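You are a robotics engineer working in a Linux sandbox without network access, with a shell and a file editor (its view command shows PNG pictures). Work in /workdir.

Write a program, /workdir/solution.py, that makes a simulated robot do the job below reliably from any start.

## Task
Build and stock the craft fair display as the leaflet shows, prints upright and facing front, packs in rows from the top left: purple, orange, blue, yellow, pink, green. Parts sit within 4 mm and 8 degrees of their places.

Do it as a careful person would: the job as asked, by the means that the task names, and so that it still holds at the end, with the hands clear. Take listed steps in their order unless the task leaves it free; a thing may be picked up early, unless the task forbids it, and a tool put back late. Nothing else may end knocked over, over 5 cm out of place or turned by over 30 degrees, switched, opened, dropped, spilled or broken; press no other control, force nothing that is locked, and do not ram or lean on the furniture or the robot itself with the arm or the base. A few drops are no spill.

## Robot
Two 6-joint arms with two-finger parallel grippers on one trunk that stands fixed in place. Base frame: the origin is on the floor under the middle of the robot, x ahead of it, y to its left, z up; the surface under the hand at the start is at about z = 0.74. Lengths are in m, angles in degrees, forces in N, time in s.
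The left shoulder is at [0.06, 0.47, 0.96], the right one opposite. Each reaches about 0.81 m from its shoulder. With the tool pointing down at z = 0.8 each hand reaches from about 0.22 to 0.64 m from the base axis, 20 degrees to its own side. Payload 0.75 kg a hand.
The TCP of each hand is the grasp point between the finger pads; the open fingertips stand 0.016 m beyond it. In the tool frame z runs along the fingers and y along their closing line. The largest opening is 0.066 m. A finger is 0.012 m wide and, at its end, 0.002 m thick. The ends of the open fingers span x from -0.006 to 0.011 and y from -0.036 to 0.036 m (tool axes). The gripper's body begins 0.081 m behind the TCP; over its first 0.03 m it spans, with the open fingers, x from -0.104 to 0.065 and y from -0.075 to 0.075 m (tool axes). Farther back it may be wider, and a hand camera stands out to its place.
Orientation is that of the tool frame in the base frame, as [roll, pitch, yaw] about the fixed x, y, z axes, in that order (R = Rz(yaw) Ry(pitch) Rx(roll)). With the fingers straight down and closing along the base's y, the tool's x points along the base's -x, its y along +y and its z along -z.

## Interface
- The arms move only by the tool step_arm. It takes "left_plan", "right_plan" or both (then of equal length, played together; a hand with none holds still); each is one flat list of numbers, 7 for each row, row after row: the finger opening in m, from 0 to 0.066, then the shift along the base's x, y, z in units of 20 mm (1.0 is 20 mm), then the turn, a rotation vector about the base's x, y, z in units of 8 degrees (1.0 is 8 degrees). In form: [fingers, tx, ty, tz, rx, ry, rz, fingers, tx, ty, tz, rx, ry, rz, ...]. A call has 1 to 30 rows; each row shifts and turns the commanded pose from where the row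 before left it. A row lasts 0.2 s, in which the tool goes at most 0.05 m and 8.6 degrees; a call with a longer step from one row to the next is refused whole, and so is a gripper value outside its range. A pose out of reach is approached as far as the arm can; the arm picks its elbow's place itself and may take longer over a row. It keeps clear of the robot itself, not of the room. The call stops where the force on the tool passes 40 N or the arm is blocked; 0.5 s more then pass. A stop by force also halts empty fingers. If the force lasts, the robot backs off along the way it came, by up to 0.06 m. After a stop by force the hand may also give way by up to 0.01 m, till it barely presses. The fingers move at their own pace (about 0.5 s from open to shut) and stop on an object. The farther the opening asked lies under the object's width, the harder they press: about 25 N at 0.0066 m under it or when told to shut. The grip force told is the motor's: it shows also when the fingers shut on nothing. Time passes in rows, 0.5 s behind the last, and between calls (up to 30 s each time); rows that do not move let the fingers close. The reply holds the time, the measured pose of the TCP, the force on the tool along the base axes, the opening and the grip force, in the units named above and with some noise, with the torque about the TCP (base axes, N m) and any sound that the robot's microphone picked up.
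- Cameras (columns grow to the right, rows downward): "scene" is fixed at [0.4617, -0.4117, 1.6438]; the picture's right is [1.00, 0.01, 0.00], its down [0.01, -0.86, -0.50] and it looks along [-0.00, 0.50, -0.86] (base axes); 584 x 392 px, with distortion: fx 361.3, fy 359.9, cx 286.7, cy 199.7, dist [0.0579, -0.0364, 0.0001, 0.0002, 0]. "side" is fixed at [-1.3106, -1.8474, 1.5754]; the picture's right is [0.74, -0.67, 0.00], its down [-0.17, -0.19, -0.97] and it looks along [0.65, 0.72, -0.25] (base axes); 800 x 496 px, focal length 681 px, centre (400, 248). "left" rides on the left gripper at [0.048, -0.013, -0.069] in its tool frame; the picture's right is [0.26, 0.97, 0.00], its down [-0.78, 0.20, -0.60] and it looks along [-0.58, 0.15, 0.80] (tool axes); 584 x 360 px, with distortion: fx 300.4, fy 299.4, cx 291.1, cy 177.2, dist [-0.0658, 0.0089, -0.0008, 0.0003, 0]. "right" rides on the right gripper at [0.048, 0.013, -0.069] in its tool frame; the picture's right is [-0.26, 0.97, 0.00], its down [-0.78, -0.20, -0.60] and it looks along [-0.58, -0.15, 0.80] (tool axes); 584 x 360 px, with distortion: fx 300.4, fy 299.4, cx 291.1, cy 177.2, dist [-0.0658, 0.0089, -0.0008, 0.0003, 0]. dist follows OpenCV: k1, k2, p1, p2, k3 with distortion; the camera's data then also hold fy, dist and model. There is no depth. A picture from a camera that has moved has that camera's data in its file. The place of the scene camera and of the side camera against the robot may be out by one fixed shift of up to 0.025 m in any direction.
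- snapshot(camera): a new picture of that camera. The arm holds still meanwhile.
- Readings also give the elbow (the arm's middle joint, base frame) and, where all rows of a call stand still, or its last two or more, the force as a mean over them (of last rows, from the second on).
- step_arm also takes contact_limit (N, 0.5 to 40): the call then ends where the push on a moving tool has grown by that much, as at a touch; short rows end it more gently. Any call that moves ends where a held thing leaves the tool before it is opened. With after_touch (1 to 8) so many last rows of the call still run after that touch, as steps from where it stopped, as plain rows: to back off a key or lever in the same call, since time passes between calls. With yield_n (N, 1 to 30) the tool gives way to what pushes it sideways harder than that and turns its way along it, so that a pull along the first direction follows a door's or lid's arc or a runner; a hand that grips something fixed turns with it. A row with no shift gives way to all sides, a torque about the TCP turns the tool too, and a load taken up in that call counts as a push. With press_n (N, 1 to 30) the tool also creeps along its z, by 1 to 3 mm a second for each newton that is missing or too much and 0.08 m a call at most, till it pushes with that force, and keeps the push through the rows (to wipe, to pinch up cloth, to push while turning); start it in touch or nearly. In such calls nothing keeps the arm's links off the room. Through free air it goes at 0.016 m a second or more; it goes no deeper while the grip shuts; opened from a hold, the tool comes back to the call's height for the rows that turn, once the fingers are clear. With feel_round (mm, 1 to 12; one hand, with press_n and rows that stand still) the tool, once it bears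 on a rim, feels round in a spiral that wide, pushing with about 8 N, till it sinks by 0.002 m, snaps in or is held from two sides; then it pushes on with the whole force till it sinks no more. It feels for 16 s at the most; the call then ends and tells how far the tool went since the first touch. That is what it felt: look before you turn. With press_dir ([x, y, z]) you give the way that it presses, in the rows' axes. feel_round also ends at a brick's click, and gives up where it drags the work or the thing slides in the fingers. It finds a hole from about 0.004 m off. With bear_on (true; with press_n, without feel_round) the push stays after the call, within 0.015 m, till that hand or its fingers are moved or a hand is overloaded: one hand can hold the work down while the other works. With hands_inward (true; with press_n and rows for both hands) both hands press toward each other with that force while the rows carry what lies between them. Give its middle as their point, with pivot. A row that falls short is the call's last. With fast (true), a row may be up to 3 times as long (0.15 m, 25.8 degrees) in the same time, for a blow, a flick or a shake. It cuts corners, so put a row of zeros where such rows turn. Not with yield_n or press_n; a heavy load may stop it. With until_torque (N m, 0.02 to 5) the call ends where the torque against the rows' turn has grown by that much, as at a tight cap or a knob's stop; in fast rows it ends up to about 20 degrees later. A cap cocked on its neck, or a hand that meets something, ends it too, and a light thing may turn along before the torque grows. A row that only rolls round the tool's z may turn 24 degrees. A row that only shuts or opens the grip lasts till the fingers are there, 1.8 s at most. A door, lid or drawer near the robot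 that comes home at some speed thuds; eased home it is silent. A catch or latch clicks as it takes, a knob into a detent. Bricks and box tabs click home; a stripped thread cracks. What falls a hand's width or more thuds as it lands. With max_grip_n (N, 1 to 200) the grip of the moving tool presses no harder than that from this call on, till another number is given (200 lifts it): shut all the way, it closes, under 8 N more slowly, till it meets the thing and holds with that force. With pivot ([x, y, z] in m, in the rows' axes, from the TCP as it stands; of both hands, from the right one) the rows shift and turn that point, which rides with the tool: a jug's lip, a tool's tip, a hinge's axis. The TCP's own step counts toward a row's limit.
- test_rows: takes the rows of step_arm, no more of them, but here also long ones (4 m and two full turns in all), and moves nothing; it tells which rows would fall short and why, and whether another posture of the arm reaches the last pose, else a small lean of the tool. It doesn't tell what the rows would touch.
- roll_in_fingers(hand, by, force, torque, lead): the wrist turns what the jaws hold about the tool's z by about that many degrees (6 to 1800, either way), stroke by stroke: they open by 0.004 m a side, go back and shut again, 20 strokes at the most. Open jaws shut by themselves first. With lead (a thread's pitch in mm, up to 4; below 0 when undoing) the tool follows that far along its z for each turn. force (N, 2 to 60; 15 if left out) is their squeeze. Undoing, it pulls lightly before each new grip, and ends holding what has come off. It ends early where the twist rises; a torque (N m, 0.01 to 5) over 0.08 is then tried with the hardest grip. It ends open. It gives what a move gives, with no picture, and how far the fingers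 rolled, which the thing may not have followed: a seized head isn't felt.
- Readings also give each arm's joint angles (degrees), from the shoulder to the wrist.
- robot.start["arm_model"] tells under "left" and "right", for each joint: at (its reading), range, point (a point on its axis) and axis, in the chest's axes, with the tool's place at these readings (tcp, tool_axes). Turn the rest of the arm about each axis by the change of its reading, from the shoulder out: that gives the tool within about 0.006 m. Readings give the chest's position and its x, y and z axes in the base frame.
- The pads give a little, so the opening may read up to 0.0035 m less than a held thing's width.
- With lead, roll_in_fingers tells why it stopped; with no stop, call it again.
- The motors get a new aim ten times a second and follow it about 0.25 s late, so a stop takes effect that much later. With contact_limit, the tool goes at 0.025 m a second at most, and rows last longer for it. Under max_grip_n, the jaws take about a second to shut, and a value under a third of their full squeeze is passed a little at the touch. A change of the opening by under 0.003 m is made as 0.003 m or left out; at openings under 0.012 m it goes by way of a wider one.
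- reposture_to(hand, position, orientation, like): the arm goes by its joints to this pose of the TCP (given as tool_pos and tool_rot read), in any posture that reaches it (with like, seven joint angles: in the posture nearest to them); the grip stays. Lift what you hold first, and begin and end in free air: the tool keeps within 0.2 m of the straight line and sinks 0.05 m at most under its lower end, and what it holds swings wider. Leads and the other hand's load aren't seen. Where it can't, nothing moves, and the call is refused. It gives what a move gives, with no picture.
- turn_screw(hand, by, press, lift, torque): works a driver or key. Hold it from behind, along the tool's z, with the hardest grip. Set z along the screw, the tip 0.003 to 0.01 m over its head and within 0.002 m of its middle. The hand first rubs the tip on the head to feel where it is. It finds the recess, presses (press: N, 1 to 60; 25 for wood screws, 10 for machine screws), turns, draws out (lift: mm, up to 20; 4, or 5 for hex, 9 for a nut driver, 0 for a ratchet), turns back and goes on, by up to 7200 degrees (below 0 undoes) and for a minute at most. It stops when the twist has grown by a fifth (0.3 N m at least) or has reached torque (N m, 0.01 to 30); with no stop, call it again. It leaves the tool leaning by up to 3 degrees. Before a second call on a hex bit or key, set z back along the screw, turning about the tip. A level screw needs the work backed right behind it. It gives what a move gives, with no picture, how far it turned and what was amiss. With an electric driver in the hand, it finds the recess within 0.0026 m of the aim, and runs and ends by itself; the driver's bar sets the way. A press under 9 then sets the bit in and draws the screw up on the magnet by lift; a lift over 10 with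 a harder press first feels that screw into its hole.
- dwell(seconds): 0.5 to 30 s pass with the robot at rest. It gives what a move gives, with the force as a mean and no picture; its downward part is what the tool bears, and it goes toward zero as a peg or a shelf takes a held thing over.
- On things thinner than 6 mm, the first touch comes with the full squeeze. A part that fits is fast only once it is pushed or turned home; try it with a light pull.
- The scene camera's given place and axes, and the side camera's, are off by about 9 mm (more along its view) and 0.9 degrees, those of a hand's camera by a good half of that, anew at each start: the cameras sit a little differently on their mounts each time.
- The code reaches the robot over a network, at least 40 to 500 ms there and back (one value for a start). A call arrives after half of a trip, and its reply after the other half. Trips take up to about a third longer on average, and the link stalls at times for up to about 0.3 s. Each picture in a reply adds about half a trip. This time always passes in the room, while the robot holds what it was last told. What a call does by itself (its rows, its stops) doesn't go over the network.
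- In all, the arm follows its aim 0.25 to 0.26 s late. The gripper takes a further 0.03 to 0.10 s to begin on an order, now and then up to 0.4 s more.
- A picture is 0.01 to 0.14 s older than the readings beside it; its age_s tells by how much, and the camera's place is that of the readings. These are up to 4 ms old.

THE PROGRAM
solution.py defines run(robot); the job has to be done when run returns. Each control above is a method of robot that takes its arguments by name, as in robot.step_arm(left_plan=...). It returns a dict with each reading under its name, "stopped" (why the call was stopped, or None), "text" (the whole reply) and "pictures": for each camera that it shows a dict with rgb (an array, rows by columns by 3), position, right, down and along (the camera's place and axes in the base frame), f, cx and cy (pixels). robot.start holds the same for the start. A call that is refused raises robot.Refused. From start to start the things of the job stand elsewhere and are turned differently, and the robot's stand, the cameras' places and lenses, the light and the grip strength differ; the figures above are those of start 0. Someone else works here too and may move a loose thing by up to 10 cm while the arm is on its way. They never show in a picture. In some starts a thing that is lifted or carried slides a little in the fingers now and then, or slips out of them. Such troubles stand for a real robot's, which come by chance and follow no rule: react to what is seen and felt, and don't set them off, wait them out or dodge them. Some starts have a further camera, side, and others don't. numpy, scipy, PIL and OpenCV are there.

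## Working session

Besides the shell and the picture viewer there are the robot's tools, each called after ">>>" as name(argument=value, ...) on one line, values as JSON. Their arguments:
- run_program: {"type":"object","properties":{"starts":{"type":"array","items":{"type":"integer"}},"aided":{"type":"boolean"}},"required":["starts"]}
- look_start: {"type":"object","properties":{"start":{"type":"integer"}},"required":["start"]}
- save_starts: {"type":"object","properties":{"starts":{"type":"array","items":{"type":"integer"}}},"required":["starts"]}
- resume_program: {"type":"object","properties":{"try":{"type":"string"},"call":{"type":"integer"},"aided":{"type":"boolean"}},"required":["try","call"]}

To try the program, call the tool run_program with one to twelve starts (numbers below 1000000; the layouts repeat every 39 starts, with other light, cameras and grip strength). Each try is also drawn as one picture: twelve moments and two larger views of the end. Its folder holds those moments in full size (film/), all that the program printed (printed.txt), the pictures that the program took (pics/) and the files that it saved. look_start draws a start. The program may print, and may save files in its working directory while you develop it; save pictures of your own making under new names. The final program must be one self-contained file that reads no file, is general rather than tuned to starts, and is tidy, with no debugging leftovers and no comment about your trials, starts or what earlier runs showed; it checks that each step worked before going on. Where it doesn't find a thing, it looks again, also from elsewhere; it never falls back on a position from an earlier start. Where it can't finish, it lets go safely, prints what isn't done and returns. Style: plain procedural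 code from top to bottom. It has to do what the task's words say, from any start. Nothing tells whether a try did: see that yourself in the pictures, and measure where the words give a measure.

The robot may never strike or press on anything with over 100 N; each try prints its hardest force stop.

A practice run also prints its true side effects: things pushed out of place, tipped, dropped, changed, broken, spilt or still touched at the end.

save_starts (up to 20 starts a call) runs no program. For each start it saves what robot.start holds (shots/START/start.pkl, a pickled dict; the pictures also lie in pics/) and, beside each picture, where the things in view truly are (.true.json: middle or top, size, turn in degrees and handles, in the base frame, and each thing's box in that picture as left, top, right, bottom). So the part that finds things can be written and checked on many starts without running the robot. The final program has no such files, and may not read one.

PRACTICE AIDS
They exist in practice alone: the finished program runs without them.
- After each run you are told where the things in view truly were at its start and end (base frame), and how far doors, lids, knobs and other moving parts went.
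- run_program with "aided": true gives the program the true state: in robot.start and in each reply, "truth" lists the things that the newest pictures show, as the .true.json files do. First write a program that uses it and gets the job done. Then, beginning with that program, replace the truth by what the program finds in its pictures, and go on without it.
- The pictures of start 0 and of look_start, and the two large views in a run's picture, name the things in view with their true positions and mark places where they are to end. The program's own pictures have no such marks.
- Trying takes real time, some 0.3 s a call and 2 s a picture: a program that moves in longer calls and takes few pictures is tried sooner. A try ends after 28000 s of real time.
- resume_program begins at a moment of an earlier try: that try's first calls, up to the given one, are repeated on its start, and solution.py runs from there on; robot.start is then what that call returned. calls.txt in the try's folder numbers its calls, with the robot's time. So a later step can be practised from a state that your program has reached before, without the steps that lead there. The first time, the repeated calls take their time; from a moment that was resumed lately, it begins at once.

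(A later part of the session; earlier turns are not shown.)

```bash
cd /workdir; sed -n 235,340p runs/047_start191/log.txt | cut -c1-200; cat h9.py; cat st.py; cat tail.py
```

```text
 316.7     play n173 l 1 at [ 59.9   8.4 202.6] miss [ 0.3 -0.4  1.9] dq [ 0.06  0.04 -0.48 -0.26  0.25  0.23] w 2.7 F [-2.2  1.1  0.2]
 318.9     play n174 l 7 at [ 59.4   7.8 177.5] miss [-0.3 -0.2  0.7] dq [ 0.03 -0.21  0.3   0.1  -0.23 -0.25] w 2.7 F [ 3.7 -1.5  0.9]
 320.1     play n175 l 2 at [ 60.    7.5 175. ] miss [ 0.3 -0.5  5.3] dq [-0.03 -0.39 -0.1   0.23  0.07 -0.24] w 2.7 F [ 1.9 -0.1  2.3]
 320.1   look#33 n177 0.9s known 0.97/457 r [-0.   0.  -0.3  0.1 -0.  -0. ] l [-0.3 -0.1 -0.2  0.  -0.  -0. ]
 320.1        sign held 0.94/160 at [ 60.5   0.1 131.2  -0.3  -0.5  -0.1] moved [ 0.1  1.1 -0.2  0.1 -0.1  0. ] slip [-1.2 -0.  -1.   0.2  0.3  0.1]
 320.1        side 1 placed 0.75/32 at [-0.  85.4  2.9  0.3 -0.2  0.1] moved [-0.1  0.   0.   0.1  0.  -0. ]
 320.1        side 2 placed 0.93/59 at [ -0.2 -84.9   2.8   0.1   0.   -0.2] moved [-0.1 -0.1  0.  -0.1  0.1 -0.1]
 322.5     play n178 l 2 at [ 59.3   7.1 173.4] miss [-0.5 -0.1  2.5] dq [ 0.02 -0.28  0.1   0.05  0.07 -0.09] w 2.7 F [-10.5   4.2  -0.3]
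 323.9     play n179 l 2 at [ 58.8   7.  173.4] miss [-0.5 -0.1  0.1] dq [ 0.01  0.12 -0.3  -0.11  0.38  0.05] w 15.8 F [-7.6  4.2  1.3]
 326.1     play n180 l 7 at [ 58.7  59.1 230.4] miss [-0.6  0.1  4.4] dq [-0.02 -0.49  0.14  0.12  0.02 -0.08] w 15.8 F [12.3 -5.2  0. ]
 326.1   look#34 n182 0.9s known 0.96/571 r [ 0.   0.3 -0.2  0.   0.  -0. ] l [-0.1 -0.3 -0.1  0.   0.  -0. ]
 326.1        sign placed 0.96/222 at [ 59.7  -0.4 128.2  -0.   -0.2  -0.2] moved [ 0.3  0.  -1.3  0.1 -0.1 -0.1]
 326.1        side 1 placed 0.82/39 at [-0.1 85.1  3.   0.1 -0.1  0.2] moved [-0.  -0.2  0.1 -0.1  0.1  0.2]
 326.1        side 2 placed 0.89/46 at [ -0.  -84.8   3.    0.2  -0.1  -0. ] moved [ 0.1  0.2  0.2  0.1 -0.1  0.1]
 326.1 DO_JOB purple pack real 757
 326.1 PICK_UP pack 1 right cost 17.0 lean0 sink0 w4 p[ 0  0 53] a[ 0.   -0.5  -0.87] c[ 0.   -0.87  0.5 ] real 758
 334.7     play n183 r 28 at [-115.5 -279.8  103.6] miss [-0.9  2.3 -0.4] dq [ 0.23 -0.08  0.08  0.18 -0.39 -0.14] w 65.5 F [0.2 1.  2.9]
 334.7   look#35 n184 0.3s known 0.98/688 r [ 0.7 -0.8  0.4 -0.1  0.1 -0. ]
 334.7        pack 1 stored 0.96/50 at [-115.  -315.     2.    -0.1   -0.2    0.2] moved [ 0.  -0.  -0.  -0.1 -0.2  0.2]
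 336.8     play n185 r 3 at [-115.5 -292.4   84.2] miss [-0.2  1.3 -0. ] dq [ 0.06  0.07 -0.18  0.18  0.03 -0.23] w 16.4 F [1.1 2.3 2. ]
 338.4     play n186 r 4 at [-115.2 -307.2   61.4] miss [ 0.1 -0.1  0.5] dq [-0.02 -0.17  0.14 -0.   -0.15 -0.19] w 16.4 F [0.3 1.6 2. ]
 339.8     play n187 r 2 at [-115.  -307.6   61. ] miss [ 0.2 -0.4 -0.3] dq [-0.01  0.05  0.03 -0.12 -0.02 -0.04] w 2.7 F [-1.3 -1.1  4.7]
 341.6     play n188 r 5 at [-115.  -309.2   94.7] miss [ 0.  -1.6 -2.3] dq [-0.07  0.3   0.14 -0.21 -0.1   0.18] w 2.7 F [-0.1  1.5 -4.1]
 341.6 HAND_OVER lean0 sink0 w60 p[ 0  0 30] a[ 0.97  0.   -0.26] c[-0.26  0.   -0.97] at [-75. -85. 198.  43. -28.  -9.] real 782
 341.6   SHORT left 17.0
 341.6 SETBACK in hand_over no free way for the left arm
 341.6 SETBACK in do_job no free way for the left arm
 341.6 GET_CLEAR  real 784
 341.6 DO_JOB purple pack real 784
 341.6 HAND_OVER lean0 sink0 w60 p[ 0  0 30] a[ 0.97  0.   -0.26] c[-0.26  0.   -0.97] at [-133.  -39.  218.   52.  -13.   -3.] real 784
 341.6   SHORT left 25.2
 341.6 SETBACK in hand_over no free way for the left arm
 341.6 SETBACK in do_job no free way for the left arm
 341.6 GET_CLEAR  real 787
 341.6 DO_JOB purple pack real 787
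 341.6 HAND_OVER lean0 sink0 w60 p[ 0  0 30] a[ 0.97  0.   -0.26] c[-0.26  0.   -0.97] at [-128. -136.  164.   28.   -9.  -15.] real 787
 341.6   SHORT left 14.1
 341.6 SETBACK in hand_over no free way for the left arm
 341.6 SETBACK in do_job no free way for the left arm
 341.6 GET_CLEAR  real 788
 341.6 DO_JOB purple pack real 788
 341.6 PUT_BACK  real 788
 341.6 PUT_IN right lean0 sink0 w4 p[ 0  0 53] a[ 0.   -0.5  -0.87] c[ 0.   -0.87  0.5 ] to [-115. -315.    2.] real 788
 348.9     play n189 l 16 at [-248.6 -182.8  204.1] miss [-2.  -2.1  2.3] dq [-0.1   0.41 -0.73  0.6   1.27 -0.85] w 65.9 F [-2.   7.4  1.7]
 348.9     play n189 r 2 at [-115.1 -305.   105.7] miss [-0.1 -0.5  1. ] dq [-0.06 -0.14  0.02  0.05  0.14 -0.09] w 2.7 F [-0.2 -0.4 -3.7]
 348.9   look#36 n191 0.5s known 0.96/949 l [-0.2 -0.1 -0.2 -0.  -0.1 -0. ] r [ 0.8 -0.4  0.3 -0.1  0.1 -0. ]
 348.9        pack 1 held 0.91/127 at [-114.9 -312.1   47.1    0.2    0.     0.1] moved [ 0.3  0.2  0.5  0.2 -0.1  0.1] slip [-1.1  0.2 -0.8  0.2 -0.2 -0.1]
 350.8     play n192 r 2 at [-114.2 -308.3   92. ] miss [ 0.6  0.2 -0.7] dq [-0.13  0.05 -0.04  0.15 -0.22 -0.05] w 2.7 F [0.9 1.5 1.8]
 352.0     play n193 r 2 at [-114.8 -308.3   85.7] miss [-0.   0.2 -0. ] dq [ 0.12  0.21 -0.24 -0.15  0.35 -0.04] w 2.7 F [0.  0.2 1.8]
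 353.2     play n194 r 2 at [-114.5 -307.8   80.2] miss [0.3 0.7 0.5] dq [ 0.09  0.05 -0.19 -0.05  0.15  0.07] w 2.7 F [1.2 1.4 2.1]
 354.9     play n195 r 4 at [-114.2 -308.2   71.7] miss [0.6 0.4 4. ] dq [-0.07 -0.43 -0.22  0.13  0.48 -0.25] w 2.7 F [-1.8  0.2  8.5]
 356.1     play n196 r 2 at [-115.3 -308.4   66.6] miss [ 0.   0.5 -1. ] dq [-0.02  0.07  0.02  0.13 -0.27 -0.1 ] w 2.7 F [2.6 3.6 1.7]
 357.3     play n197 r 2 at [-114.9 -307.9   60.9] miss [-0.1  0.6  2.3] dq [ 0.07 -0.24 -0.09  0.05  0.29 -0.39] w 2.7 F [-6.1 -5.3  5.4]
 357.3   look#37 n199 0.4s known 0.97/575 l [ 0.2 -0.4 -0.1  0.1 -0.  -0. ] r [ 0.9 -0.1  0.6 -0.1 -0.1 -0.1]
 357.3        pack 1 held 0.89/83 at [-115.1 -315.4    1.8    0.1    0.2    0.3] moved [ 0.1 -1.1 -0.4  0.1  0.1  0. ] slip [-1.2  0.1 -0.5  0.2 -0.2 -0.1]
 360.2     play n200 r 2 at [-114.7 -307.8   60.9] miss [0.2 1.1 0.1] dq [ 0.1   0.08 -0.19 -0.02  0.07  0.06] w 15.8 F [ 0.1 -0.7  0.5]
 362.0     play n201 r 5 at [-114.6 -283.9  103.6] miss [ 0.  -1.2 -0.4] dq [-0.17  0.12 -0.06  0.12  0.22 -0.3 ] w 15.8 F [-0.1 -0.4 -3.4]
 362.0   look#38 n203 0.5s known 0.96/851 l [-0.1 -0.3 -0.2  0.1 -0.  -0. ] r [ 0.9 -0.3  0.5 -0.   0.  -0.1]
 362.0        pack 1 stored 0.96/124 at [-115.  -315.5    1.9    0.1   -0.1    0.4] moved [ 0.1 -0.1  0.1  0.  -0.3  0.1]
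 362.0 TAKE_STOCK
 371.4     play n205 l 21 at [-109.2  381.2  226.4] miss [1.4 0.3 3.3] dq [ 0.4  -0.33 -0.14 -0.95 -0.01  1.63] w 65.9 F [ 5.7 -1.2 -1.3]
 371.4     play n205 r 35 at [-117.6 -163.   263.9] miss [-1.2 -0.8 -0.5] dq [-0.01 -0.31  0.37  0.4  -0.18  0.3 ] w 65.9 F [ 1.4 -0.5 -4.1]
 371.4   look#39 n206 0.1s known 0.87/473 l [-0.3 -0.   0.2 -0.1 -0.1  0.1]
 371.4   look#40 n207 0.2s known 0.92/983 r [ 0.2  0.5  0.2  0.1 -0.   0. ]
 376.4     play n208 l 15 at [-58.7 181.4 288.9] miss [ 1.8 -0.6 -1.1] dq [ 0.    0.25  0.14 -0.68 -0.44  0.9 ] w 65.9 F [-3.9  3.7 -1.9]
 376.4     play n208 r 16 at [ -82.7 -381.6  325.9] miss [-0.2 -0.1  0.7] dq [ 0.03 -0.37  0.35 -0.04 -0.44 -0.38] w 65.9 F [ 1.7  0.8 -2.6]
 376.4   look#41 n209 0.2s known 0.97/680 l [ 0.4 -0.1 -0.  -0.1  0.   0.1]
 376.4   look#42 n210 0.2s known 0.97/786 r [ 0.9 -0.3  0.2 -0.1 -0.   0. ]
 380.8     play n211 r 12 at [  31.1 -260.1  277.8] miss [ 1.2 -0.4 -0.6] dq [-0.14  0.14 -0.1   0.02 -0.12 -0.13] w 65.9 F [-4.6 -3.7  0.3]
 380.8   look#43 n212 0.2s known 0.87/595 r [ 0.5  0.   0.4 -0.1  0.   0. ]
 380.8   stock 5s []
 380.8         spray loose [-172.3   -8.8   -0.5] [ 0.3 -0.4 59.7]
 380.8 DO_JOB purple pack real 864
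 380.8 PICK_UP pack 1 right cost 17.8 lean0 sink0 w4 p[ 0  0 53] a[ 0.   -0.5  -0.87] c[ 0.   -0.87  0.5 ] real 865
 387.6     play n213 r 11 at [-115.4 -283.1  105. ] miss [-0.1 -0.1  0.8] dq [ 0.12  0.03 -0.09 -0.26  0.29  0.36] w 65.9 F [-0.6 -0.7  1.6]
 387.6   look#44 n214 0.3s known 0.98/718 r [ 0.8 -0.6  0.5 -0.1  0.1 -0. ]
 387.6        pack 1 stored 0.96/51 at [-115.  -315.5    1.9   -0.1   -0.2    0.3] moved [ 0.  -0.  -0.  -0.2 -0.1 -0.1]
 389.8     play n215 r 3 at [-114.3 -293.5   84.5] miss [1.1 0.6 0.4] dq [-0.06  0.2  -0.45  0.04  0.3  -0.08] w 15.8 F [1.2 1.2 2. ]
 391.4     play n216 r 4 at [-115.4 -307.2   59.5] miss [-0.1  0.4 -1.2] dq [ 0.05  0.15 -0.01  0.01 -0.15  0.12] w 15.8 F [0.8 1.6 1.7]
 392.8     play n217 r 2 at [-114.9 -307.3   59.3] miss [ 0.5 -0.1 -0.2] dq [-0.01  0.01  0.03 -0.14 -0.12  0.13] w 2.7 F [1.3 2.2 5.2]
 394.6     play n218 r 5 at [-116.  -308.7   94. ] miss [-1.  -1.4 -1.3] dq [-0.01  0.05  0.31 -0.08 -0.06  0.1 ] w 2.7 F [ 0.4  0.4 -4.8]
 394.6 HAND_OVER lean0 sink0 w60 p[ 0  0 30] a[ 0.97  0.   -0.26] c[-0.26  0.   -0.97] at [-138.  -51.  175.   38.  -14.  -12.] real 883
 394.6   SHORT left 15.7
 394.6 SETBACK in hand_over no free way for the left arm
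 394.6 SETBACK in do_job no free way for the left arm
 394.6 GET_CLEAR  real 884
 394.6 DO_JOB purple pack real 884
 394.6 HAND_OVER lean0 sink0 w60 p[ 0  0 30] a[ 0.97  0.   -0.26] c[-0.26  0.   -0.97] at [-108.  -64.  179.   49.  -13.   -5.] real 884
 394.6   SHORT left 6.2
 405.4     play n220 l 40 at [-183.   -89.4  198.8] miss [ 2.7  2.4 -3.1] dq [-0.31  0.28 -0.47  1.01  0.16 -0.79] w 65.9 F [-1.5  4.5  1.9]
 405.4     play n220 r 8 at [-122.9 -100.4  227.2] miss [-1.4  0.9  4.9] dq [ 0.12 -0.6   0.13  0.18 -0.17 -0.17] w 2.7 F [ 2.2  2.9 -1.3]
 405.4   look#45 n222 0.5s known 0.94/645 l [-0.1  0.7 -0.  -0.1 -0.   0. ] r [ 0.4 -0.3 -0.4 -0.   0.   0. ]
 405.4        pack 1 held 0.93/368 at [-109.6  -62.7  185.3   49.3  -12.7   -4.3] moved [ 0.3  0.5  0.  -0.  -0.1 -0. ] slip [ 0.1  0.  -0.9  0.1  0.1 -0. ]
 407.8     play n223 l 4 at [-152.4  -90.3  207.8] miss [-0.2 -0.9  1. ] dq [ 0.04  0.16 -0.61  0.27  0.17 -0.44] w 65.9 F [-0.5 -2.3 -5. ]
 409.4     play n224 l 4 at [-125.2  -88.1  207.8] miss [0.  0.2 1.1] dq [-0.01 -0.31  0.09  0.33 -0.24 -0.34] w 65.9 F [-2.9  7.5  1.6]
 410.8     play n225 l 2 at [-124.7  -88.4  207.9] miss [ 0.5 -0.4  0.1] dq [-0.04  0.15 -0.26 -0.03  0.06 -0.01] w 58.8 F [-2.3  9.4  3.6]
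 412.2     play n226 r 2 at [-122.6 -100.   229.1] miss [-0.2  0.8  0.6] dq [ 0.03 -0.07  0.05  0.12 -0.24  0.12] w 15.8 F [ 3.5  4.7 -0.1]
 414.2     play n227 r 6 at [-136.4 -122.   284.6] miss [-0.8 -1.9 -1.7] dq [-0.02 -0.19  0.53 -0.09 -0.03  0.13] w 15.8 F [ 0.7  1.3 -4.1]
 414.2 PUT_IN left lean0 sink0 w60 p[ 0  0 30] a[ 0.96  0.   -0.27] c[-0.27  0.   -0.96] to [28. 40. 77.] real 918
 414.2   SHORT left 1.8
 425.5     play n229 l 17 at [  4.5  39.5 162.2] miss [ 0.9 -0.7 -0.1] dq [-0.11  0.06 -0.09 -0.31 -0.26  0.43] w 58.8 F [-2.1  3.7  1.5]
 425.5     play n229 r 46 at [-13.8 -98.  202.6] miss [0.9 1.2 0.7] dq [-0.08  0.35 -0.71 -0.43  0.2   0.35] w 65.9 F [-4.1 -3.5  3.6]
 425.5   look#46 n231 0.6s known 0.98/494 r [ 0.7  0.2  0.3  0.  -0.   0. ] l [-0.1 -0.   0.2  0.   0.   0.1]
 425.5        pack 1 held 0.92/482 at [ 12.6  39.2 126.2  -0.2   0.1   0.1] moved [0.5 0.  0.4 0.2 0.1 0.2] slip [-0.2 -0.   0.2 -0.3 -0.4  0. ]
 425.5        shelf 3 placed 0.98/132 at [28.4  0.3 69.1 -0.1 -0.3  0.1] moved [ 0.2 -0.  -0.1 -0.1  0.3 -0. ]
 427.8     play n232 l 3 at [ 19.4  40.1 143.8] miss [-1.1 -0.3 -1.1] dq [ 0.11  0.01  0.05  0.28 -0.09 -0.28] w 58.8 F [-4.7  4.9  2.6]
exec(open('st.py').read())
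import re
from multiprocessing import Pool
def go(f):
    d=pickle.load(open(f+'/data.pkl','rb')); lines=open(f+'/log.txt').read().split('\n'); out=[]; n=0; job=step=''
    for i,l in enumerate(lines):
        m=re.search(r'(?:play|look#\d+) n(\d+)',l)
        if m: n=int(m[1])
        m=re.search(r'DO_JOB (.*) real',l)
        if m: job=m[1]
        m=re.search(r' (PICK_UP|HAND_OVER|PUT_IN|TAKE_STOCK|GET_CLEAR|PUT_BACK)',l)
        if m: step=m[1]
        m=re.search(r'SHORT (\w+) ([\d.]+)',l)
        if m and float(m[2])>6:
            k=next((k for k,L in enumerate(d['looks']) if L['n']>n),None)
            if k is None: continue
            w=world_at(d,k,'before'); arm=w.arms[m[1]=='right']; o=other_arm(w,arm)
            j=n
            while d['calls'][j-1][0]!='step_arm': j-=1
            paths={}
            for a in w.arms:
                T=read_tool(d['calls'][j-1][2],a.name); P=[T]
                for c in d['calls'][n:d['looks'][k]['n']]:
                    if c[0]=='step_arm':
                        rows=np.reshape(c[1].get(a.name+'_plan',[0]*len(list(c[1].values())[0])),(-1,7))
                        for r in rows:
                            for h in range(2):
                                T=frame(T[:3,3]+r[1:4]*10,Rotation.from_rotvec(r[4:]*4,degrees=True).as_matrix()@T[:3,:3]); P.append(T)
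                q=solve_joints(a.side,inv(a.shoulder)@np.array(P)); q=q+np.linspace(0,1,len(q))[:,None]*(a.q-q[-1]); paths[a.name]=q
            q=paths[arm.name]; best=(99,)
            names=list(w.fixtures)+['room']*len(w.room)+['stand']+[p.name for p in on_table(w)]
            op=finger_gap(arm) if arm.part else 16
            for b,(shape,cloud,frames) in zip(('hand','upper','fore','part'),arm_bodies(arm,q,op)):
                for nm,ob in zip(names+['shoulder']*(b!='upper'),standing(w)+[(shoulder_shape(),arm.base)]):
                    room=np.full(len(q),30.); close_in(room,cloud,frames,[ob])
                    if room.min()<best[0]: best=(round(room.min(),1),b,nm,int(room.argmin()),len(q),round(room[0],1),round(room[-1],1))
            ro=min(room_for(arm,q[t:t+1],swept_by(o,[paths[o.name][t]]),40,op)[0] for t in range(0,len(q),2))
            out.append(f'{f[5:]} {job} {step} {m[1]} short {m[2]} {tuple(map(str,best))} other {ro:.0f}')
    return '\n'.join(out)
with Pool(2) as P:
    for s in P.imap(go,sorted(sum((glob.glob(f'runs/{x}*') for x in sys.argv[1].split()),[]))):
        if s: print(s.replace("'",''),flush=True)
# helpers to redo take_stock offline
exec(open('/workdir/rl.py').read())
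def views_of(d,ks):
    out=[]
    for k in ks:
        w,vs=look_views(d,k); out+=[frozen(v,arm_items(w,v.arm)) for v in vs]
    return out
def jobs_for(w):
    jobs=make_jobs()
    for j in jobs:
        f=[p for p in on_table(w) if p.sort==j.sort and p.colour==j.colour and in_place(p,j)]
        if f: j.part=f[0]; f[0].job=j
    return jobs
def crop(v,c,r,scale,names=None):
    pc=put(inv(chain_frame(v.chain)),c); px=project(v,pc)
    if pc[2]<20 or not in_picture(v,px): return None
    R=r*v.lens[0]/pc[2]; im=draw(v,scale,names,flip=False); x0,y0=np.maximum(px-R,0)*scale; x1,y1=(px+R)*scale
    return cv2.resize(im[int(y0):int(y1),int(x0):int(x1)],(380,380))


# ================================================================ DEV TAIL
import pickle, time, os, traceback, re
np.set_printoptions(precision=2, suppress=True, linewidth=200)
DEV = Bag(f=None, clock=0, n=0, pics=[], calls=[], world=None, truth=None, t0=time.time(), looks=[], depth=0, drop=None, dropped=set())
def log(*a):
    print('%6.1f' % DEV.clock, *a, file=DEV.f, flush=True)
class Spy:
    def __init__(s, r): s.r, s.start, s.Refused = r, r.start, r.Refused
    def __getattr__(s, name):
        def call(**kw):
            t = time.time(); dropped = False
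            if name == 'step_arm' and DEV.drop and DEV.drop[0] + '_plan' in kw:
                key = DEV.drop[0] + '_plan'; busy = np.flatnonzero(np.abs(np.reshape(kw[key], (-1, 7))[:, 1:]).max(1) > 0.05); n = len(busy)
                if n > DEV.drop[1] + 1 and busy[DEV.drop[1] + 1] < 26:
                    kw = {k: np.reshape(v, (-1, 7))[:busy[DEV.drop[1] + 1] + 1].copy() for k, v in kw.items()}
                    kw[key][-2:, 0] = min(0.066, DEV.drop[2] / 1000 + 0.016)
                    kw = {k: [float(x) for x in np.vstack([v, [[v[-1, 0]] + [0] * 6] * 3]).ravel()] for k, v in kw.items()}
                    DEV.drop, dropped = None, key
                else: DEV.drop[1] = max(DEV.drop[1] - n, 2)
            rep = getattr(s.r, name)(**kw); DEV.n += 1
            if dropped:
                rep = s.r.step_arm(**{dropped: [0.0] * 21}); rep['stopped'] = 'DEV DROP'
            DEV.clock = rep.get('clock', DEV.clock); DEV.last = rep
            if 'truth' in rep: DEV.truth = rep['truth']
            DEV.calls.append((name, kw, {k: v for k, v in rep.items() if k != 'pictures'}, time.time() - t))
            if rep.get('stopped'): log('  STOPPED', rep['stopped'])
            for line in rep['text'].split('\n'):
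                if not re.match(r'(clock|left_|right_|chest|left joints|right joints|stops so far|taken|stopped)', line): log('  TEXT', line[:200])
            return rep
        return call
def draw(view, scale=1.5):
    im = cv2.resize(np.clip(view.rgb, 0, 255).astype(np.uint8), None, fx=scale, fy=scale, interpolation=cv2.INTER_CUBIC)
    s = edge_samples(view, [k for k, it in enumerate(view.items) if len(it.shape.p)], 4)
    if len(s.p):
        wh, we = edge_candidates(view, s, 3, 2); ok = (we * np.exp(-.5 * (wh / .5) ** 2)).sum(1) > .1
        for p, o in zip(s.pixel, ok):
            x, y = ((p + .5) * scale - .5); cv2.circle(im, (int(x * 16), int(y * 16)), 14, (0, 255, 0) if o else (255, 0, 0), -1, cv2.LINE_AA, 4)
    return np.ascontiguousarray(im[::-1, ::-1])
def snapshot_state(world):
    return dict(base=world.base.T, arms=[{k: (v if k not in ('part',) else (v and v.name)) for k, v in vars(a).items() if k not in ('rows', 'stated_mounts')} for a in world.arms],
                parts=[dict(name=p.name, sort=p.sort, state=p.state, colour=p.colour, ways=p.ways, seen=p.seen, home=p.home and Bag(goal=p.home.goal, state=p.home.state, rests_on=[]), chain=p.chain, node=p.node) for p in world.parts])
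_hand_view = hand_view
def hand_view(world, arm):
    v = _hand_view(world, arm); DEV.pics.append((DEV.n, arm.name, v.rgb.astype(np.uint8), v.lens, arm.q.copy(), arm.width)); return v
_look = look
def look(world, arms, parts=(), tries=30, **kw):
    before = pickle.dumps(snapshot_state(world)); old = [pose_of(p) for p in parts]; tools = [a.node.T for a in arms]; t = time.process_time()
    m = _look(world, arms, parts, tries, **kw); t = time.process_time() - t
    DEV.looks.append(dict(n=DEV.n, arms=[a.name for a in arms], parts=[p.name for p in parts], before=before, after=pickle.dumps(snapshot_state(world)), pics=list(range(len(DEV.pics) - len(arms), len(DEV.pics))), truth=DEV.truth))
    out = ['  look#%d n%d' % (len(DEV.looks) - 1, DEV.n), '%.1fs' % t, 'known %.2f/%d' % share_found(m, known_names(world) - {p.name for p in parts})]
    for a, T in zip(arms, tools): out += [a.name[0], to_six(inv(T) @ a.node.T).round(1)]
    log(*out)
    for p in on_table(world):
        if refutes(m, p): log('       REFUTED', p.name, p.state, '%.2f/%d' % share_found(m, [p.name]))
    for p, T in zip(parts, old):
        log('      ', p.name, p.state, '%.2f/%d' % share_found(m, [p.name]), 'at', to_six(pose_of(p)).round(1), 'moved', to_six(inv(T) @ pose_of(p)).round(1), *(['slip', to_six(p.node.T).round(1)] if p.state == 'held' else []), *([p.ways.round()] if len(p.ways) > 1 and p is parts[0] else []))
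    return m
_play = play
def play(world, touching=()):
    want = {a.name: (a.plan[-1], len(a.rows)) for a in world.arms if a.rows}
    r = _play(world, touching)
    for a in world.arms:
        if a.name in want:
            q, n = want[a.name]; T = tool_at(a, q)
            log('    play n%d' % DEV.n, a.name[0], n, 'at', a.node.T[:3, 3].round(1), 'miss', (a.node.T - T)[:3, 3].round(1), 'dq', (a.q - q).round(2), 'w %.1f' % a.width, 'F', np.array(DEV.last[a.name + '_ft_force']))
    return r
def gs(g): T = g.T[0]; return 'lean%d sink%d w%d p%s a%s c%s' % (to_six(g.lean)[4], g.sink, g.width[0], put(T, PAD).round().astype(int), T[:3, 2].round(2), T[:3, 0].round(2))
def traced(name, describe):
    f = globals()[name]
    def g(*a, **kw):
        log(name.upper(), describe(*a, **kw), 'real %.0f' % (time.time() - DEV.t0))
        try: return f(*a, **kw)
        except Setback as e: log('SETBACK in', name, e); raise
    globals()[name] = g
_pick_up = pick_up
def pick_up(world, plan):
    _pick_up(world, plan); job = next(j for j in DEV.jobs if not j.part)
    if DROPS(DEV.seed, [j.name for j in DEV.jobs].index(job.name)) and job.name not in DEV.dropped and plan.part.sort == job.sort:
        DEV.dropped.add(job.name); DEV.drop = [plan.arm.name, int(DEV.rng.integers(2, 11)), plan.arm.width]; log('WILL DROP', plan.part.name, DEV.drop)
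class Enough(BaseException): pass
_do_job = do_job
def do_job(world, jobs, job):
    if [j.name for j in jobs].index(job.name) >= JOB_LIMIT: raise Enough
    return _do_job(world, jobs, job)
traced('do_job', lambda w, js, j: j.name)
traced('pick_up', lambda w, p: '%s %s cost %.1f %s' % (p.part.name, p.arm.name, p.cost, gs(p.grip)))
traced('hand_over', lambda w, p: '%s at %s' % (gs(p.taken), to_six(p.meeting).round()))
traced('put_in', lambda w, a, j, way: '%s %s to %s' % (a.name, gs(held_grip(a)), j.goal[:3, 3].round()))
traced('put_back', lambda w, js: '')
traced('get_clear', lambda w: '')
_find_route = find_route
def find_route(arm, goal, obstacles):
    r = _find_route(arm, goal, obstacles)
    if r[1] > 0: log('  SHORT', arm.name, '%.1f' % r[1])
    return r
_take_stock = take_stock
def take_stock(world, jobs, views=None):
    log('TAKE_STOCK'); t = time.process_time(); _take_stock(world, jobs, views)
    log('  stock %.0fs' % (time.process_time() - t), [(p.name, p.state, p.colour) for p in world.parts if p.state == 'missing' or (p.sort == 'pack' and DEV.n < 60)])
    for p in world.parts:
        if p.state == 'loose' or (p.state == 'placed' and not p.job): log('       ', p.name, p.state, pose_of(p)[:3, 3].round(1), Rotation.from_matrix(pose_of(p)[:3, :3]).as_euler('yxz', degrees=True).round(1))
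_follow_base = follow_base
def follow_base(world, jobs, views):
    was = world.base.T; _follow_base(world, jobs, views)
    if world.base.T is not was: log('  BASE MOVED', to_six(world.base.T).round(1))
traced('look_round', lambda w, v, p: p.name)
_make_world = make_world
def make_world(robot):
    DEV.world = _make_world(robot); return DEV.world
_make_jobs = make_jobs
def make_jobs():
    DEV.jobs = _make_jobs(); return DEV.jobs
_run = run
def run(robot):
    DEV.f = open('log.txt', 'w'); DEV.truth0 = DEV.truth = robot.start.get('truth'); DEV.t0 = time.time()
    DEV.seed = int(abs(sum(robot.start['left_tool_pos']) + 7 * sum(robot.start['right_tool_pos'])) * 1e4); DEV.rng = np.random.default_rng(DEV.seed)
    try: _run(Spy(robot))
    except Enough: print('enough')
    except Exception: print(traceback.format_exc()[-1200:]); log(traceback.format_exc())
    for a in DEV.world.arms: log(a.name, 'errors', a.errors[6:], 'mount', to_six(inv(a.mount.T0) @ a.mount.T), 'board', to_six(a.shoulder @ inv(a.base)))
    pics = [(n, name, cv2.imencode('.png', rgb)[1], lens, q, w) for n, name, rgb, lens, q, w in DEV.pics]
    pickle.dump(dict(pics=pics, calls=DEV.calls, looks=DEV.looks, truth0=DEV.truth0), open('data.pkl', 'wb'))
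    print('sim %.0f s, real %.0f s, cpu %.0f s, from %s, calls %d, done %d' % (DEV.clock, time.time() - DEV.t0, time.process_time(), time.strftime('%H:%M:%S', time.gmtime(DEV.t0)), DEV.n, sum(bool(j.part) for j in DEV.jobs)))
```

```bash
cd /workdir; cat h4.py; cat rl.py | head -60; sed -n 1,223p src/50_arm.py
```

```text
exec(open('/workdir/st.py').read())
d=data('046_start182')
w=world_at(d,38); arm=w.arms[1]; sp=[p for p in w.parts if p.name=='spray'][0]; pk=[p for p in w.parts if p.name=='pack 4'][0]
jobs=jobs_for(w); job=next(j for j in jobs if not j.part); print(job.name)
plan=plan_pick(w,[pk],ends_of(w,pk,job)); g=plan.grip; T=pose_of(pk)@g.lean@g.T[0]; print(plan.cost,T.round(2))
obs=bulks([sp]); print('spray top',np.vstack(sp.kind.bulk.solids)[:,2].max(), [ (s[:,2].min().round(),s[:,2].max().round(),length(s[:,:2]).max().round()) for s in sp.kind.bulk.solids])
for b in (0,12,25,38,50,62,74,86,98,110):
    q=joints_for(arm,drawn_back(T,b)[None]); print(b,drawn_back(T,b)[:3,3].round(),room_for(arm,q,obs,60,66).round(1), room_for(arm,q,standing(w,pk),60,66).round(1), put(inv(drawn_back(T,b))@pose_of(sp),100*Z).round())
back,op=stand_off(arm,T,g.width[0],standing(w),BACK+12); print('back',back,op)
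goal=joints_for(arm,drawn_back(T,back)); arm.plan=[arm.q]; arm.rows=[]; 
for a in w.arms: a.plan=[a.q]; a.rows=[]
arm.opening=min(arm.opening,op)
route,short=find_route(arm,goal,standing(w)+swept_by(w.arms[0],[w.arms[0].q])); print(np.round(route,1),short)
follow(arm,route)
for q in arm.plan[-12:]: print(tool_at(arm,q)[:3,3].round(),room_for(arm,q[None],obs,60,66).round(1),put(inv(tool_at(arm,q))@pose_of(sp),100*Z).round())
for n in range(217,224):
    name,kw,rep,_=d['calls'][n-1]
    if name!='step_arm': continue
    q=solve_joints(1,inv(arm.shoulder)@read_tool(rep,'right')); print(n,tool_at(arm,q)[:3,3].round(1),room_for(arm,q[None],obs,60,66).round(1),put(inv(tool_at(arm,q))@pose_of(sp),100*Z).round(),rep['right_ft_force'],rep['right_moment'])
ims=[]
for k in range(30,44):
    ww,vs=look_views(d,k)
    for v in vs:
        c=crop(v,put(pose_of(sp),50*Z),110,2,['spray'])
        if c is not None: ims.append(cv2.putText(c,f'{k} {v.arm.name}',(5,20),0,0.7,(255,255,0),2))
montage(ims[:8],4,'/workdir/v/m.png',1)
# helpers for logged runs
exec(open('/workdir/dev.py').read()); exec(src('10','20','30','40','50','60','70','8','90'))
import os
if os.path.exists('/tmp/kinds.pkl') and os.path.getmtime('/tmp/kinds.pkl')>os.path.getmtime('/workdir/src/30_kit.py'): K=pickle.load(open('/tmp/kinds.pkl','rb'))
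else: K=part_kinds(); pickle.dump(K,open('/tmp/kinds.pkl','wb'))
part_kinds=lambda:K
ST=pickle.load(open('/workdir/shots/0/start.pkl','rb'))
def run_dir(r): return sorted(glob.glob(f'/workdir/runs/{r}*'))[0]
def data(r): return pickle.load(open(run_dir(r)+'/data.pkl','rb'))
def world_at(d,k,when='after'):
    s=pickle.loads(d['looks'][k][when]); w=make_world(Bag(start=ST))
    w.base=node(s.get('base',np.eye(4)))
    for p,sp in zip(w.parts,s['parts']): vars(p).update(sp)
    for a,sa in zip(w.arms,s['arms']): vars(a).update(sa); a.part=next((p for p in w.parts if p.name==sa['part']),None)
    return w
def pic_view(d,i,w):
    n,name,png,lens,q,width=d['pics'][i]; arm=w.arms[name=='right']
    v=Bag(rgb=cv2.imdecode(png,cv2.IMREAD_COLOR).astype(np.float32),lens=lens,chain=[arm.node,arm.mount],arm=arm,q=q,width=width); v.items=table_items(w)+arm_items(w,arm); return v
def look_views(d,k,when='after'):
    w=world_at(d,k,when); return w,[pic_view(d,i,w) for i in d['looks'][k]['pics']]
if __name__=='__main__' and sys.argv[0].endswith('rl.py'):
    d=data(sys.argv[1]); ims=[];lab=[]
    for k in eval(sys.argv[2]):
        w,vs=look_views(d,k,sys.argv[5] if len(sys.argv)>5 else 'after')
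        for v in vs: ims.append(draw(v,float(sys.argv[4]) if len(sys.argv)>4 else 1.3)); lab.append(f'{k} {v.arm.name}')
    montage(ims,int(sys.argv[3]),'/workdir/v/m.png',1,lab)

# ---------------------------------------------------------------- the arms: kinematics and their errors
# q is always as the motors read it. The pictures tell where the shoulder stands on the board,
# and how the true joints and the true tool differ from the readings.

SHOULDER, ELBOW, FOREARM, WRIST_TO_TCP = np.array([60, -470, 960]), np.array([59.5, 0, 300]), 300, 199.8
JOINTS = [(2, 0 * Z), (1, 0 * Z), (1, ELBOW), (2, FOREARM * Z), (1, 0 * Z), (2, 0 * Z)]
LOW, HIGH = np.array([-170, -95, 22, -165, 13, -168]), np.array([170, 66, 165, 165, 120, 168])
MOUNTS = {'left': [47.82, -12.71, -69.54, -31.16, -23.97, 72.44], 'right': [47.92, 12.8, -69.62, -25.68, -33.36, 100.79]}
ERROR_SIZES = np.r_[18, 18, 5, 0.15, 0.15, 1.5, spread(1.2, 0.25), 1.5, 1, 1, 3, 2.5, 3, 0.01, 0.3, 0.3, 1, 1, 0.01]
UNMODELLED = np.diag(np.square(spread(0.35, 0.08)))


def links(side, q):
    """The frames of the six joints and of the tool, from the shoulder."""
    frames = [np.eye(4)]
    for j, (axis, step) in enumerate(JOINTS):
        frames.append(frames[-1] @ frame(step) @ spin(axis, q[..., j] * (side if axis == 2 else 1)))
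    return frames[1:] + [frames[-1] @ frame(WRIST_TO_TCP * Z)]


def solve_joints(side, T):
    """Joints that bring the tool to T, from the shoulder; beyond its reach the arm is stretched."""
    wrist = T[..., :3, 3] - WRIST_TO_TCP * T[..., :3, 2]
    upper, crook = length(ELBOW), np.arctan2(ELBOW[0], ELBOW[2])
    bend = np.arccos(np.clip((length(wrist) ** 2 - upper ** 2 - FOREARM ** 2) / (2 * upper * FOREARM), -1, 1))
    lift = (np.arctan2(length(wrist[..., :2]), wrist[..., 2]) - crook
            - np.arctan2(FOREARM * np.sin(bend), upper + FOREARM * np.cos(bend)))
    q1, q2, q3 = np.degrees([np.arctan2(wrist[..., 1], wrist[..., 0]), lift, bend + crook])
    M = spin(1, -q2 - q3) @ spin(2, -q1) @ T
    q4, q5, q6 = np.degrees([np.arctan2(M[..., 1, 2], M[..., 0, 2]), np.arccos(np.clip(M[..., 2, 2], -1, 1)),
                             np.arctan2(M[..., 2, 1], -M[..., 2, 0])])
    return np.stack([side * q1, q2, q3, side * q4, q5, side * q6], -1)


def leverage(side, q):
    """The lever of the hand's weight about each joint, in half metres."""
    frames = links(side, q)
    weight = put(frames[-1], -100 * Z)
    return np.stack([np.cross(F[..., :3, axis], F[..., :3, 3] - weight)[..., 2] * (side if axis == 2 else 1)
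                     for F, (axis, _) in zip(frames, JOINTS)], -1) / 500


def error_model(arm, errors):
    """The errors are those of the shoulder's place, of the tool, of the joints' zeros, and the joints' sag."""
    return dict(side=arm.side, errors=errors, base=arm.first_base @ from_six(errors[:6]), tip=from_six(errors[6:12]),
                rest=np.zeros(6))


def joint_errors(arm, q):
    return arm.errors[12:18] + arm.errors[18:] * leverage(arm.side, q) + arm.rest


def arm_frames(arm, q):
    """Where the upper arm, the forearm and the tool truly are on the board."""
    frames = links(arm.side, q + joint_errors(arm, q))
    return arm.base @ frames[1], arm.base @ frames[2], arm.base @ frames[-1] @ arm.tip


def tool_at(arm, q):
    return arm_frames(arm, q)[2]


def joints_for(arm, T):
    q = solve_joints(arm.side, inv(arm.base) @ T @ inv(arm.tip))
    return q - joint_errors(arm, q - arm.errors[12:18])


def take_pose(arm, T):
    """Take in a reading of the tool's pose in the robot's frame."""
    q = solve_joints(arm.side, inv(arm.shoulder) @ T)
    arm.q, arm.rest = q, arm.rest * np.exp(-length(q - arm.q) / 40)
    arm.node.T = tool_at(arm, q)


def place_arm(arm, base):
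    """Begin to learn the arm's errors afresh, from a rough place of its shoulder."""
    arm.first_base, arm.fixes, arm.cov = base, [], np.diag(ERROR_SIZES ** 2)
    vars(arm).update(error_model(arm, np.zeros(24)))
    arm.node.T = tool_at(arm, arm.q)


def doubt_tool(arm):
    tools = np.array([tool_at(Bag(**error_model(arm, arm.errors + step)), arm.q) for step in 0.01 * np.eye(25, 24)])
    J = to_six(inv(tools[24]) @ tools[:24]).T * 100
    arm.node.T0, arm.node.cov = arm.node.T, J @ arm.cov @ J.T + UNMODELLED


def learn_errors(arm):
    """Keep what a fit has found out about the tool's pose, and fit the arm's errors to all such findings."""
    n, prior = arm.node, np.linalg.inv(arm.node.cov)
    found = np.linalg.inv(np.linalg.inv(n.post) - 0.999 * prior)
    arm.fixes.append((arm.q, inv(n.T), found @ prior @ to_six(inv(n.T) @ n.T0),
                      np.linalg.inv(np.linalg.cholesky(found + UNMODELLED))))
    q, back, shift, weight = map(np.array, zip(*(arm.fixes[:8] + arm.fixes[8:][-60:])))

    def misfit(errors):
        miss = np.einsum('kij,kj->ki', weight, to_six(back @ tool_at(Bag(**error_model(arm, errors)), q)) + shift)
        return np.r_[(miss / (1 + length(miss)[:, None] ** 2 / 25) ** 0.25).ravel(), errors / ERROR_SIZES]

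    result = least_squares(misfit, arm.errors, x_scale=ERROR_SIZES, ftol=1e-2, max_nfev=20)
    vars(arm).update(error_model(arm, result.x), cov=np.linalg.inv(result.jac.T @ result.jac))
    arm.rest = joints_for(arm, n.T) - arm.q


def read_tool(reply, name):
    R = Rotation.from_euler('xyz', reply[name + '_tool_rot'], degrees=True).as_matrix()
    return frame(np.array(reply[name + '_tool_pos']) * 1000, R)


def nearest_turn(columns):
    U, _, V = np.linalg.svd(np.column_stack(columns))
    return U @ V


def read_camera(picture):
    return frame(np.array(picture['position']) * 1000, nearest_turn([picture[k] for k in ('right', 'down', 'along')]))


def make_arm(start, name, side):
    shoulder, model = frame(SHOULDER * [1, side, 1]), start['arm_model'][name]
    tool = frame(np.array(model['tcp']) * 1000 + SHOULDER[2] * Z, nearest_turn(model['tool_axes']))
    q = solve_joints(side, inv(shoulder) @ tool)
    arm = Bag(name=name, side=side, shoulder=shoulder, node=node(tool), q=q, plan=[q], rows=[], part=None, grip_width=None,
              aim=tool, aim_known=False, bias=np.zeros(6), biases=[np.zeros(6)], heading=np.zeros(6), opening=WIDE_OPEN,
              width=start[name + '_width'] * 1000, reading=tool, stated_mounts=[], sent=(tool, np.zeros(6)),
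              mount=node(from_six(MOUNTS[name]), [3.5, 3.5, 7, 0.4, 0.4, 0.4]))
    place_arm(arm, shoulder)
    return arm


# ---------------------------------------------------------------- moving
# Rows are queued for each arm and then played together. A joint stays short of its aim by a slack that
# depends on the way it last went, by a droop under the hand's weight, and by a bias that is learned
# from each stop in free air.

SLACK, LOADED_SLACK = np.array([0.13, 0.2, 0.35, 0.12, 0.22, 0.15]), np.array([0, 0.65, 0, 0, 0, 0])
DROOP = np.array([0, -1.25, -0.55, -0.5, -0.6, 0])


def aim_for(arm, q):
    lever = leverage(arm.side, q)
    lead = arm.bias + DROOP * lever + (SLACK + LOADED_SLACK * np.abs(lever)) * arm.heading
    return arm.shoulder @ links(arm.side, q + lead)[-1]


def add_rows(arm, path):
    for k, q in enumerate(path):
        ahead = path[min(k + 1, len(path) - 1)] - arm.plan[-1]
        arm.heading = np.where(np.abs(ahead) > 0.2 * SLACK + 0.1 * LOADED_SLACK, np.sign(ahead), arm.heading)
        aim = aim_for(arm, q)
        shift, swing = aim[:3, 3] - arm.aim[:3, 3], to_six(aim @ inv(arm.aim))[3:]
        n = int(max(length(shift) / 49, length(swing) / 8.5)) + 1
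        arm.rows += [[arm.opening / 1000, *(shift / 20 / n), *(swing / 8 / n)]] * n
        arm.plan += [q] * n
        arm.aim = aim


def pause(arm, rows):
    arm.rows += [[arm.opening / 1000, 0, 0, 0, 0, 0, 0]] * rows
    arm.plan += arm.plan[-1:] * rows


def set_opening(arm, opening, rows=0):
    arm.opening = opening
    pause(arm, rows)


def stretch_for(arm, T):
    """The joints for T, at a pinch a little beyond the limits that plans keep to, and whether they get the tool there."""
    q = np.clip(joints_for(arm, T), LOW - [4, 4, 5, 5, 8, 5], HIGH + [4, 3, 5, 5, 4, 5])
    return q, sum(gap(tool_at(arm, q), T)) < 6


def glide(arm, T, step=12):
    """Queue a straight move of the tool, in rows of about step mm, as far as the arm reaches."""
    start = tool_at(arm, arm.plan[-1])
    move = to_six(inv(start) @ T)
    n = int(max(length(move[:3]) / step, length(move[3:]) / 4)) + 1
    path, reached = stretch_for(arm, start @ from_six(np.outer(np.arange(1, n + 1) / n, move)))
    add_rows(arm, path[np.logical_and.accumulate(reached)])


def forget_push(arm):
    """Drop what the bias has taken up while the tool was held back by something."""
    arm.bias = np.median(arm.biases[-7:], 0)


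def play(world, touching=()):
    """Run the queued rows. The arms in touching may bear on something. Gives the reason of a stop, or None."""
    moving = [arm for arm in world.arms if arm.rows]
    count, stopped = max([len(arm.rows) + 1 for arm in moving], default=0), None
    for arm in moving:
        pause(arm, count - len(arm.rows))
    for first in range(0, count, 30):
        reply = world.robot.step_arm(**{arm.name + '_plan': [float(v) for row in arm.rows[first:first + 30] for v in row]
                                        for arm in moving})
        for arm in world.arms:
            arm.reading, arm.width = read_tool(reply, arm.name), reply[arm.name + '_width'] * 1000
            take_pose(arm, arm.reading)
        stopped = reply['stopped'] or ('out of reach' if 'out of reach' in reply['text'] else None)
        if stopped:
            break
    for arm in world.arms:
        free = arm.rows and all(arm is not other for other in touching)
        if (arm.rows and stopped) or (free and not arm.aim_known):
            forget_push(arm)
            arm.heading = arm.heading * (not stopped)
            arm.aim, arm.aim_known = aim_for(arm, arm.q), not stopped
        elif free:
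            miss = gap(arm.node.T, tool_at(arm, arm.plan[-1]))[0]
            arm.bias = np.clip(arm.bias + min(0.7, 8 / (miss + 1)) * (arm.plan[-1] - arm.q), -6, 6)
            if miss < 3:
                arm.biases.append(arm.bias)
        arm.plan, arm.rows, arm.sent = [arm.q], [], (arm.aim, arm.heading)
    return stopped


def drop_rows(arm):
    """Take back the rows that are queued, and the aim that they would have led to."""
    arm.plan, arm.rows, (arm.aim, arm.heading) = [arm.q], [], arm.sent
```

```bash
cd /workdir; sed -n 245,275p runs/047_start197/log.txt | cut -c1-200; echo; sed -n 82,104p runs/047_start196/log.txt | cut -c1-200; grep -c "no free way" runs/04[0-7]*/log.txt runs/03*/log.txt | grep -v ":0"
```

```text
 310.1        side 2 placed 0.91/124 at [  0.6 -84.9   3.2   0.2  -0.1  -0. ] moved [-0.  -0.   0.1 -0.4 -0.  -0.1]
 310.1 DO_JOB purple pack real 737
 310.1 PICK_UP pack 1 right cost 17.2 lean0 sink0 w4 p[ 0  0 53] a[ 0.   -0.5  -0.87] c[ 0.   -0.87  0.5 ] real 738
 315.3     play n176 r 10 at [-115.7 -282.3  101. ] miss [-0.7  0.3 -3.2] dq [-0.01  0.23  0.22  0.21 -0.5  -0.34] w 66.0 F [ 6.5  5.9 -2.5]
 315.3   look#35 n177 0.3s known 0.98/743 r [-0.3  0.4 -0.6 -0.  -0.  -0. ]
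 315.3        pack 1 stored 0.98/49 at [-115.  -315.     2.    -0.2   -0.2    0.2] moved [ 0.  -0.  -0.  -0.2 -0.2  0.2]
 317.6     play n178 r 3 at [-115.  -293.3   84.7] miss [0.3 0.3 0.5] dq [-0.   -0.03 -0.08 -0.    0.04 -0.02] w 16.2 F [0.1 1.4 1.7]
 319.3     play n179 r 4 at [-115.9 -307.1   61.1] miss [-0.7  0.   0.3] dq [ 0.07 -0.12  0.16  0.   -0.05  0.25] w 16.2 F [1.4 1.8 2.5]
 320.7     play n180 r 2 at [-115.5 -307.6   60.9] miss [ 0.4 -0.5 -0.2] dq [ 0.    0.08 -0.02 -0.21  0.05  0.08] w 3.0 F [0.4 0.8 4.4]
 322.5     play n181 r 5 at [-116.  -308.6   97.5] miss [-0.6 -1.   0.6] dq [ 0.   -0.08  0.1  -0.08  0.21 -0.13] w 3.0 F [ 0.4  0.1 -4.7]
 322.5 HAND_OVER lean0 sink0 w60 p[ 0  0 30] a[ 0.97  0.   -0.26] c[-0.26  0.   -0.97] at [-75. -84. 198.  43. -28.  -9.] real 757
 322.5   SHORT left 17.4
 322.5 SETBACK in hand_over no free way for the left arm
 322.5 SETBACK in do_job no free way for the left arm
 322.5 GET_CLEAR  real 758
 322.5 DO_JOB purple pack real 758
 322.5 HAND_OVER lean0 sink0 w60 p[ 0  0 30] a[ 0.97  0.   -0.26] c[-0.26  0.   -0.97] at [-133.  -39.  218.   52.  -13.   -3.] real 758
 322.5   SHORT left 22.7
 322.5 SETBACK in hand_over no free way for the left arm
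 322.5 SETBACK in do_job no free way for the left arm
 322.5 GET_CLEAR  real 759
 322.5 DO_JOB purple pack real 759
 322.5 HAND_OVER lean0 sink0 w60 p[ 0  0 30] a[ 0.97  0.   -0.26] c[-0.26  0.   -0.97] at [-127. -136.  164.   28.   -9.  -15.] real 759
 322.5   SHORT left 15.0
 322.5 SETBACK in hand_over no free way for the left arm
 322.5 SETBACK in do_job no free way for the left arm
 322.5 GET_CLEAR  real 760
 322.5 DO_JOB purple pack real 760
 322.5 PUT_BACK  real 760
 322.5 PUT_IN right lean0 sink0 w4 p[ 0 -1 53] a[ 0.   -0.5  -0.86] c[ 0.   -0.86  0.5 ] to [-115. -315.    2.] real 760
 330.0     play n182 l 18 at [-248.  -185.9  200.1] miss [-3.8  1.3 -3.6] dq [ 0.08  0.12  0.47  0.46  0.6  -0.66] w 65.7 F [-2.5  6.   1.4]

 148.2     play n66 r 40 at [  -1.1 -249.8  123.4] miss [-0.2  4.1  1.7] dq [-0.   -0.05 -0.45  1.68 -0.2  -1.21] w 65.9 F [0.1 0.6 2.6]
 148.2   look#16 n67 0.5s known 0.96/767 r [-0.3 -0.7  0.2 -0.1  0.1 -0. ]
 148.2        side 2 stored 0.89/145 at [  15.  -253.1    3.    -0.1   -0.1   -0.1] moved [ 0.  -0.1 -0.  -0.1 -0.1 -0.1]
 148.2        spray loose 0.00/0 at [-151.  -278.1    0.2    0.1    0.    93.4] moved [0. 0. 0. 0. 0. 0.]
 151.1     play n68 r 4 at [   7.8 -252.2  100.1] miss [-2.3  0.7 -2. ] dq [ 0.09 -0.    0.3   0.52 -0.21 -0.51] w 18.4 F [-5.1 -4.   0.7]
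 152.6     play n69 r 1 at [   9.8 -253.3  101.2] miss [-0.4 -0.4 -0.8] dq [-0.03 -0.01  0.21 -0.08 -0.22 -0.08] w 18.4 F [-5.1 -4.3  0. ]
 154.4     play n70 r 4 at [  24.  -252.7   79. ] miss [0.2 0.3 0.4] dq [-0.02  0.02 -0.14  0.26  0.11 -0.42] w 18.4 F [-6.  -3.8  1.1]
 156.0     play n71 r 2 at [  24.3 -252.5   79.2] miss [0.3 0.2 0.2] dq [-0.04 -0.   -0.05  0.13 -0.07 -0.16] w 5.4 F [-4.8 -2.6  0.6]
 158.0     play n72 r 5 at [  24.  -253.   116.2] miss [-0.2 -0.5  1. ] dq [-0.03 -0.17  0.09  0.04  0.07  0.02] w 5.4 F [-1.4 -0.2 -4.8]
 158.0 PUT_IN right lean0 sink0 w6 p[11  0 67] a[ 0.5   0.   -0.87] c[-0.87  0.   -0.5 ] to [  0. -85.   3.] real 441
 158.0   SHORT left 16.8
 158.0 SETBACK in put_in no free way for the left arm
 158.0 SETBACK in do_job no free way for the left arm
 158.0 GET_CLEAR  real 442
 158.0 DO_JOB right side real 442
 158.0 PUT_IN right lean0 sink0 w6 p[11  0 67] a[ 0.5   0.   -0.87] c[-0.87  0.   -0.5 ] to [  0. -85.   3.] real 442
 158.0   SHORT left 7.0
 168.6     play n74 l 31 at [-104.6   20.1   83.2] miss [-1.5  4.1 -5. ] dq [-0.19 -0.35  1.38 -0.09 -1.15 -0.28] w 65.9 F [-1.6  4.9  1.5]
 168.6     play n74 r 6 at [ 10.1 -84.  120. ] miss [ 0.7  1.  -0.3] dq [ 0.15  0.53 -0.86 -0.45  0.54  0.38] w 5.4 F [-5.3 -6.8 -0.1]
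 168.6   look#17 n76 0.5s known 0.96/780 l [ 0.5 -0.4 -0.1  0.3  0.1 -0. ] r [ 0.  -0.5  0.4 -0.2  0.1 -0.1]
 168.6        side 2 held 0.88/169 at [  1.5 -84.4  43.2   0.   -0.5  -0.1] moved [ 0.4 -0.2 -0.5  0.2 -0.2  0.2] slip [ 0.8  0.   0.3 -0.1 -0.3  0. ]
 171.5     play n77 r 2 at [ 10.1 -85.2 109.9] miss [ 0.7 -0.2  1.5] dq [-0.1  -0.25  0.22  0.1  -0.28  0.14] w 5.4 F [0.1 3.1 2.2]
 173.1     play n78 r 3 at [  9.4 -84.7 103. ] miss [-0.   0.3  1.7] dq [-0.05 -0.16 -0.06  0.32  0.04 -0.41] w 5.4 F [0.3 1.9 3.1]
runs/046_start210/log.txt:2
runs/047_start191/log.txt:8
runs/047_start196/log.txt:2
runs/047_start197/log.txt:6
runs/033_start104/log.txt:6
```

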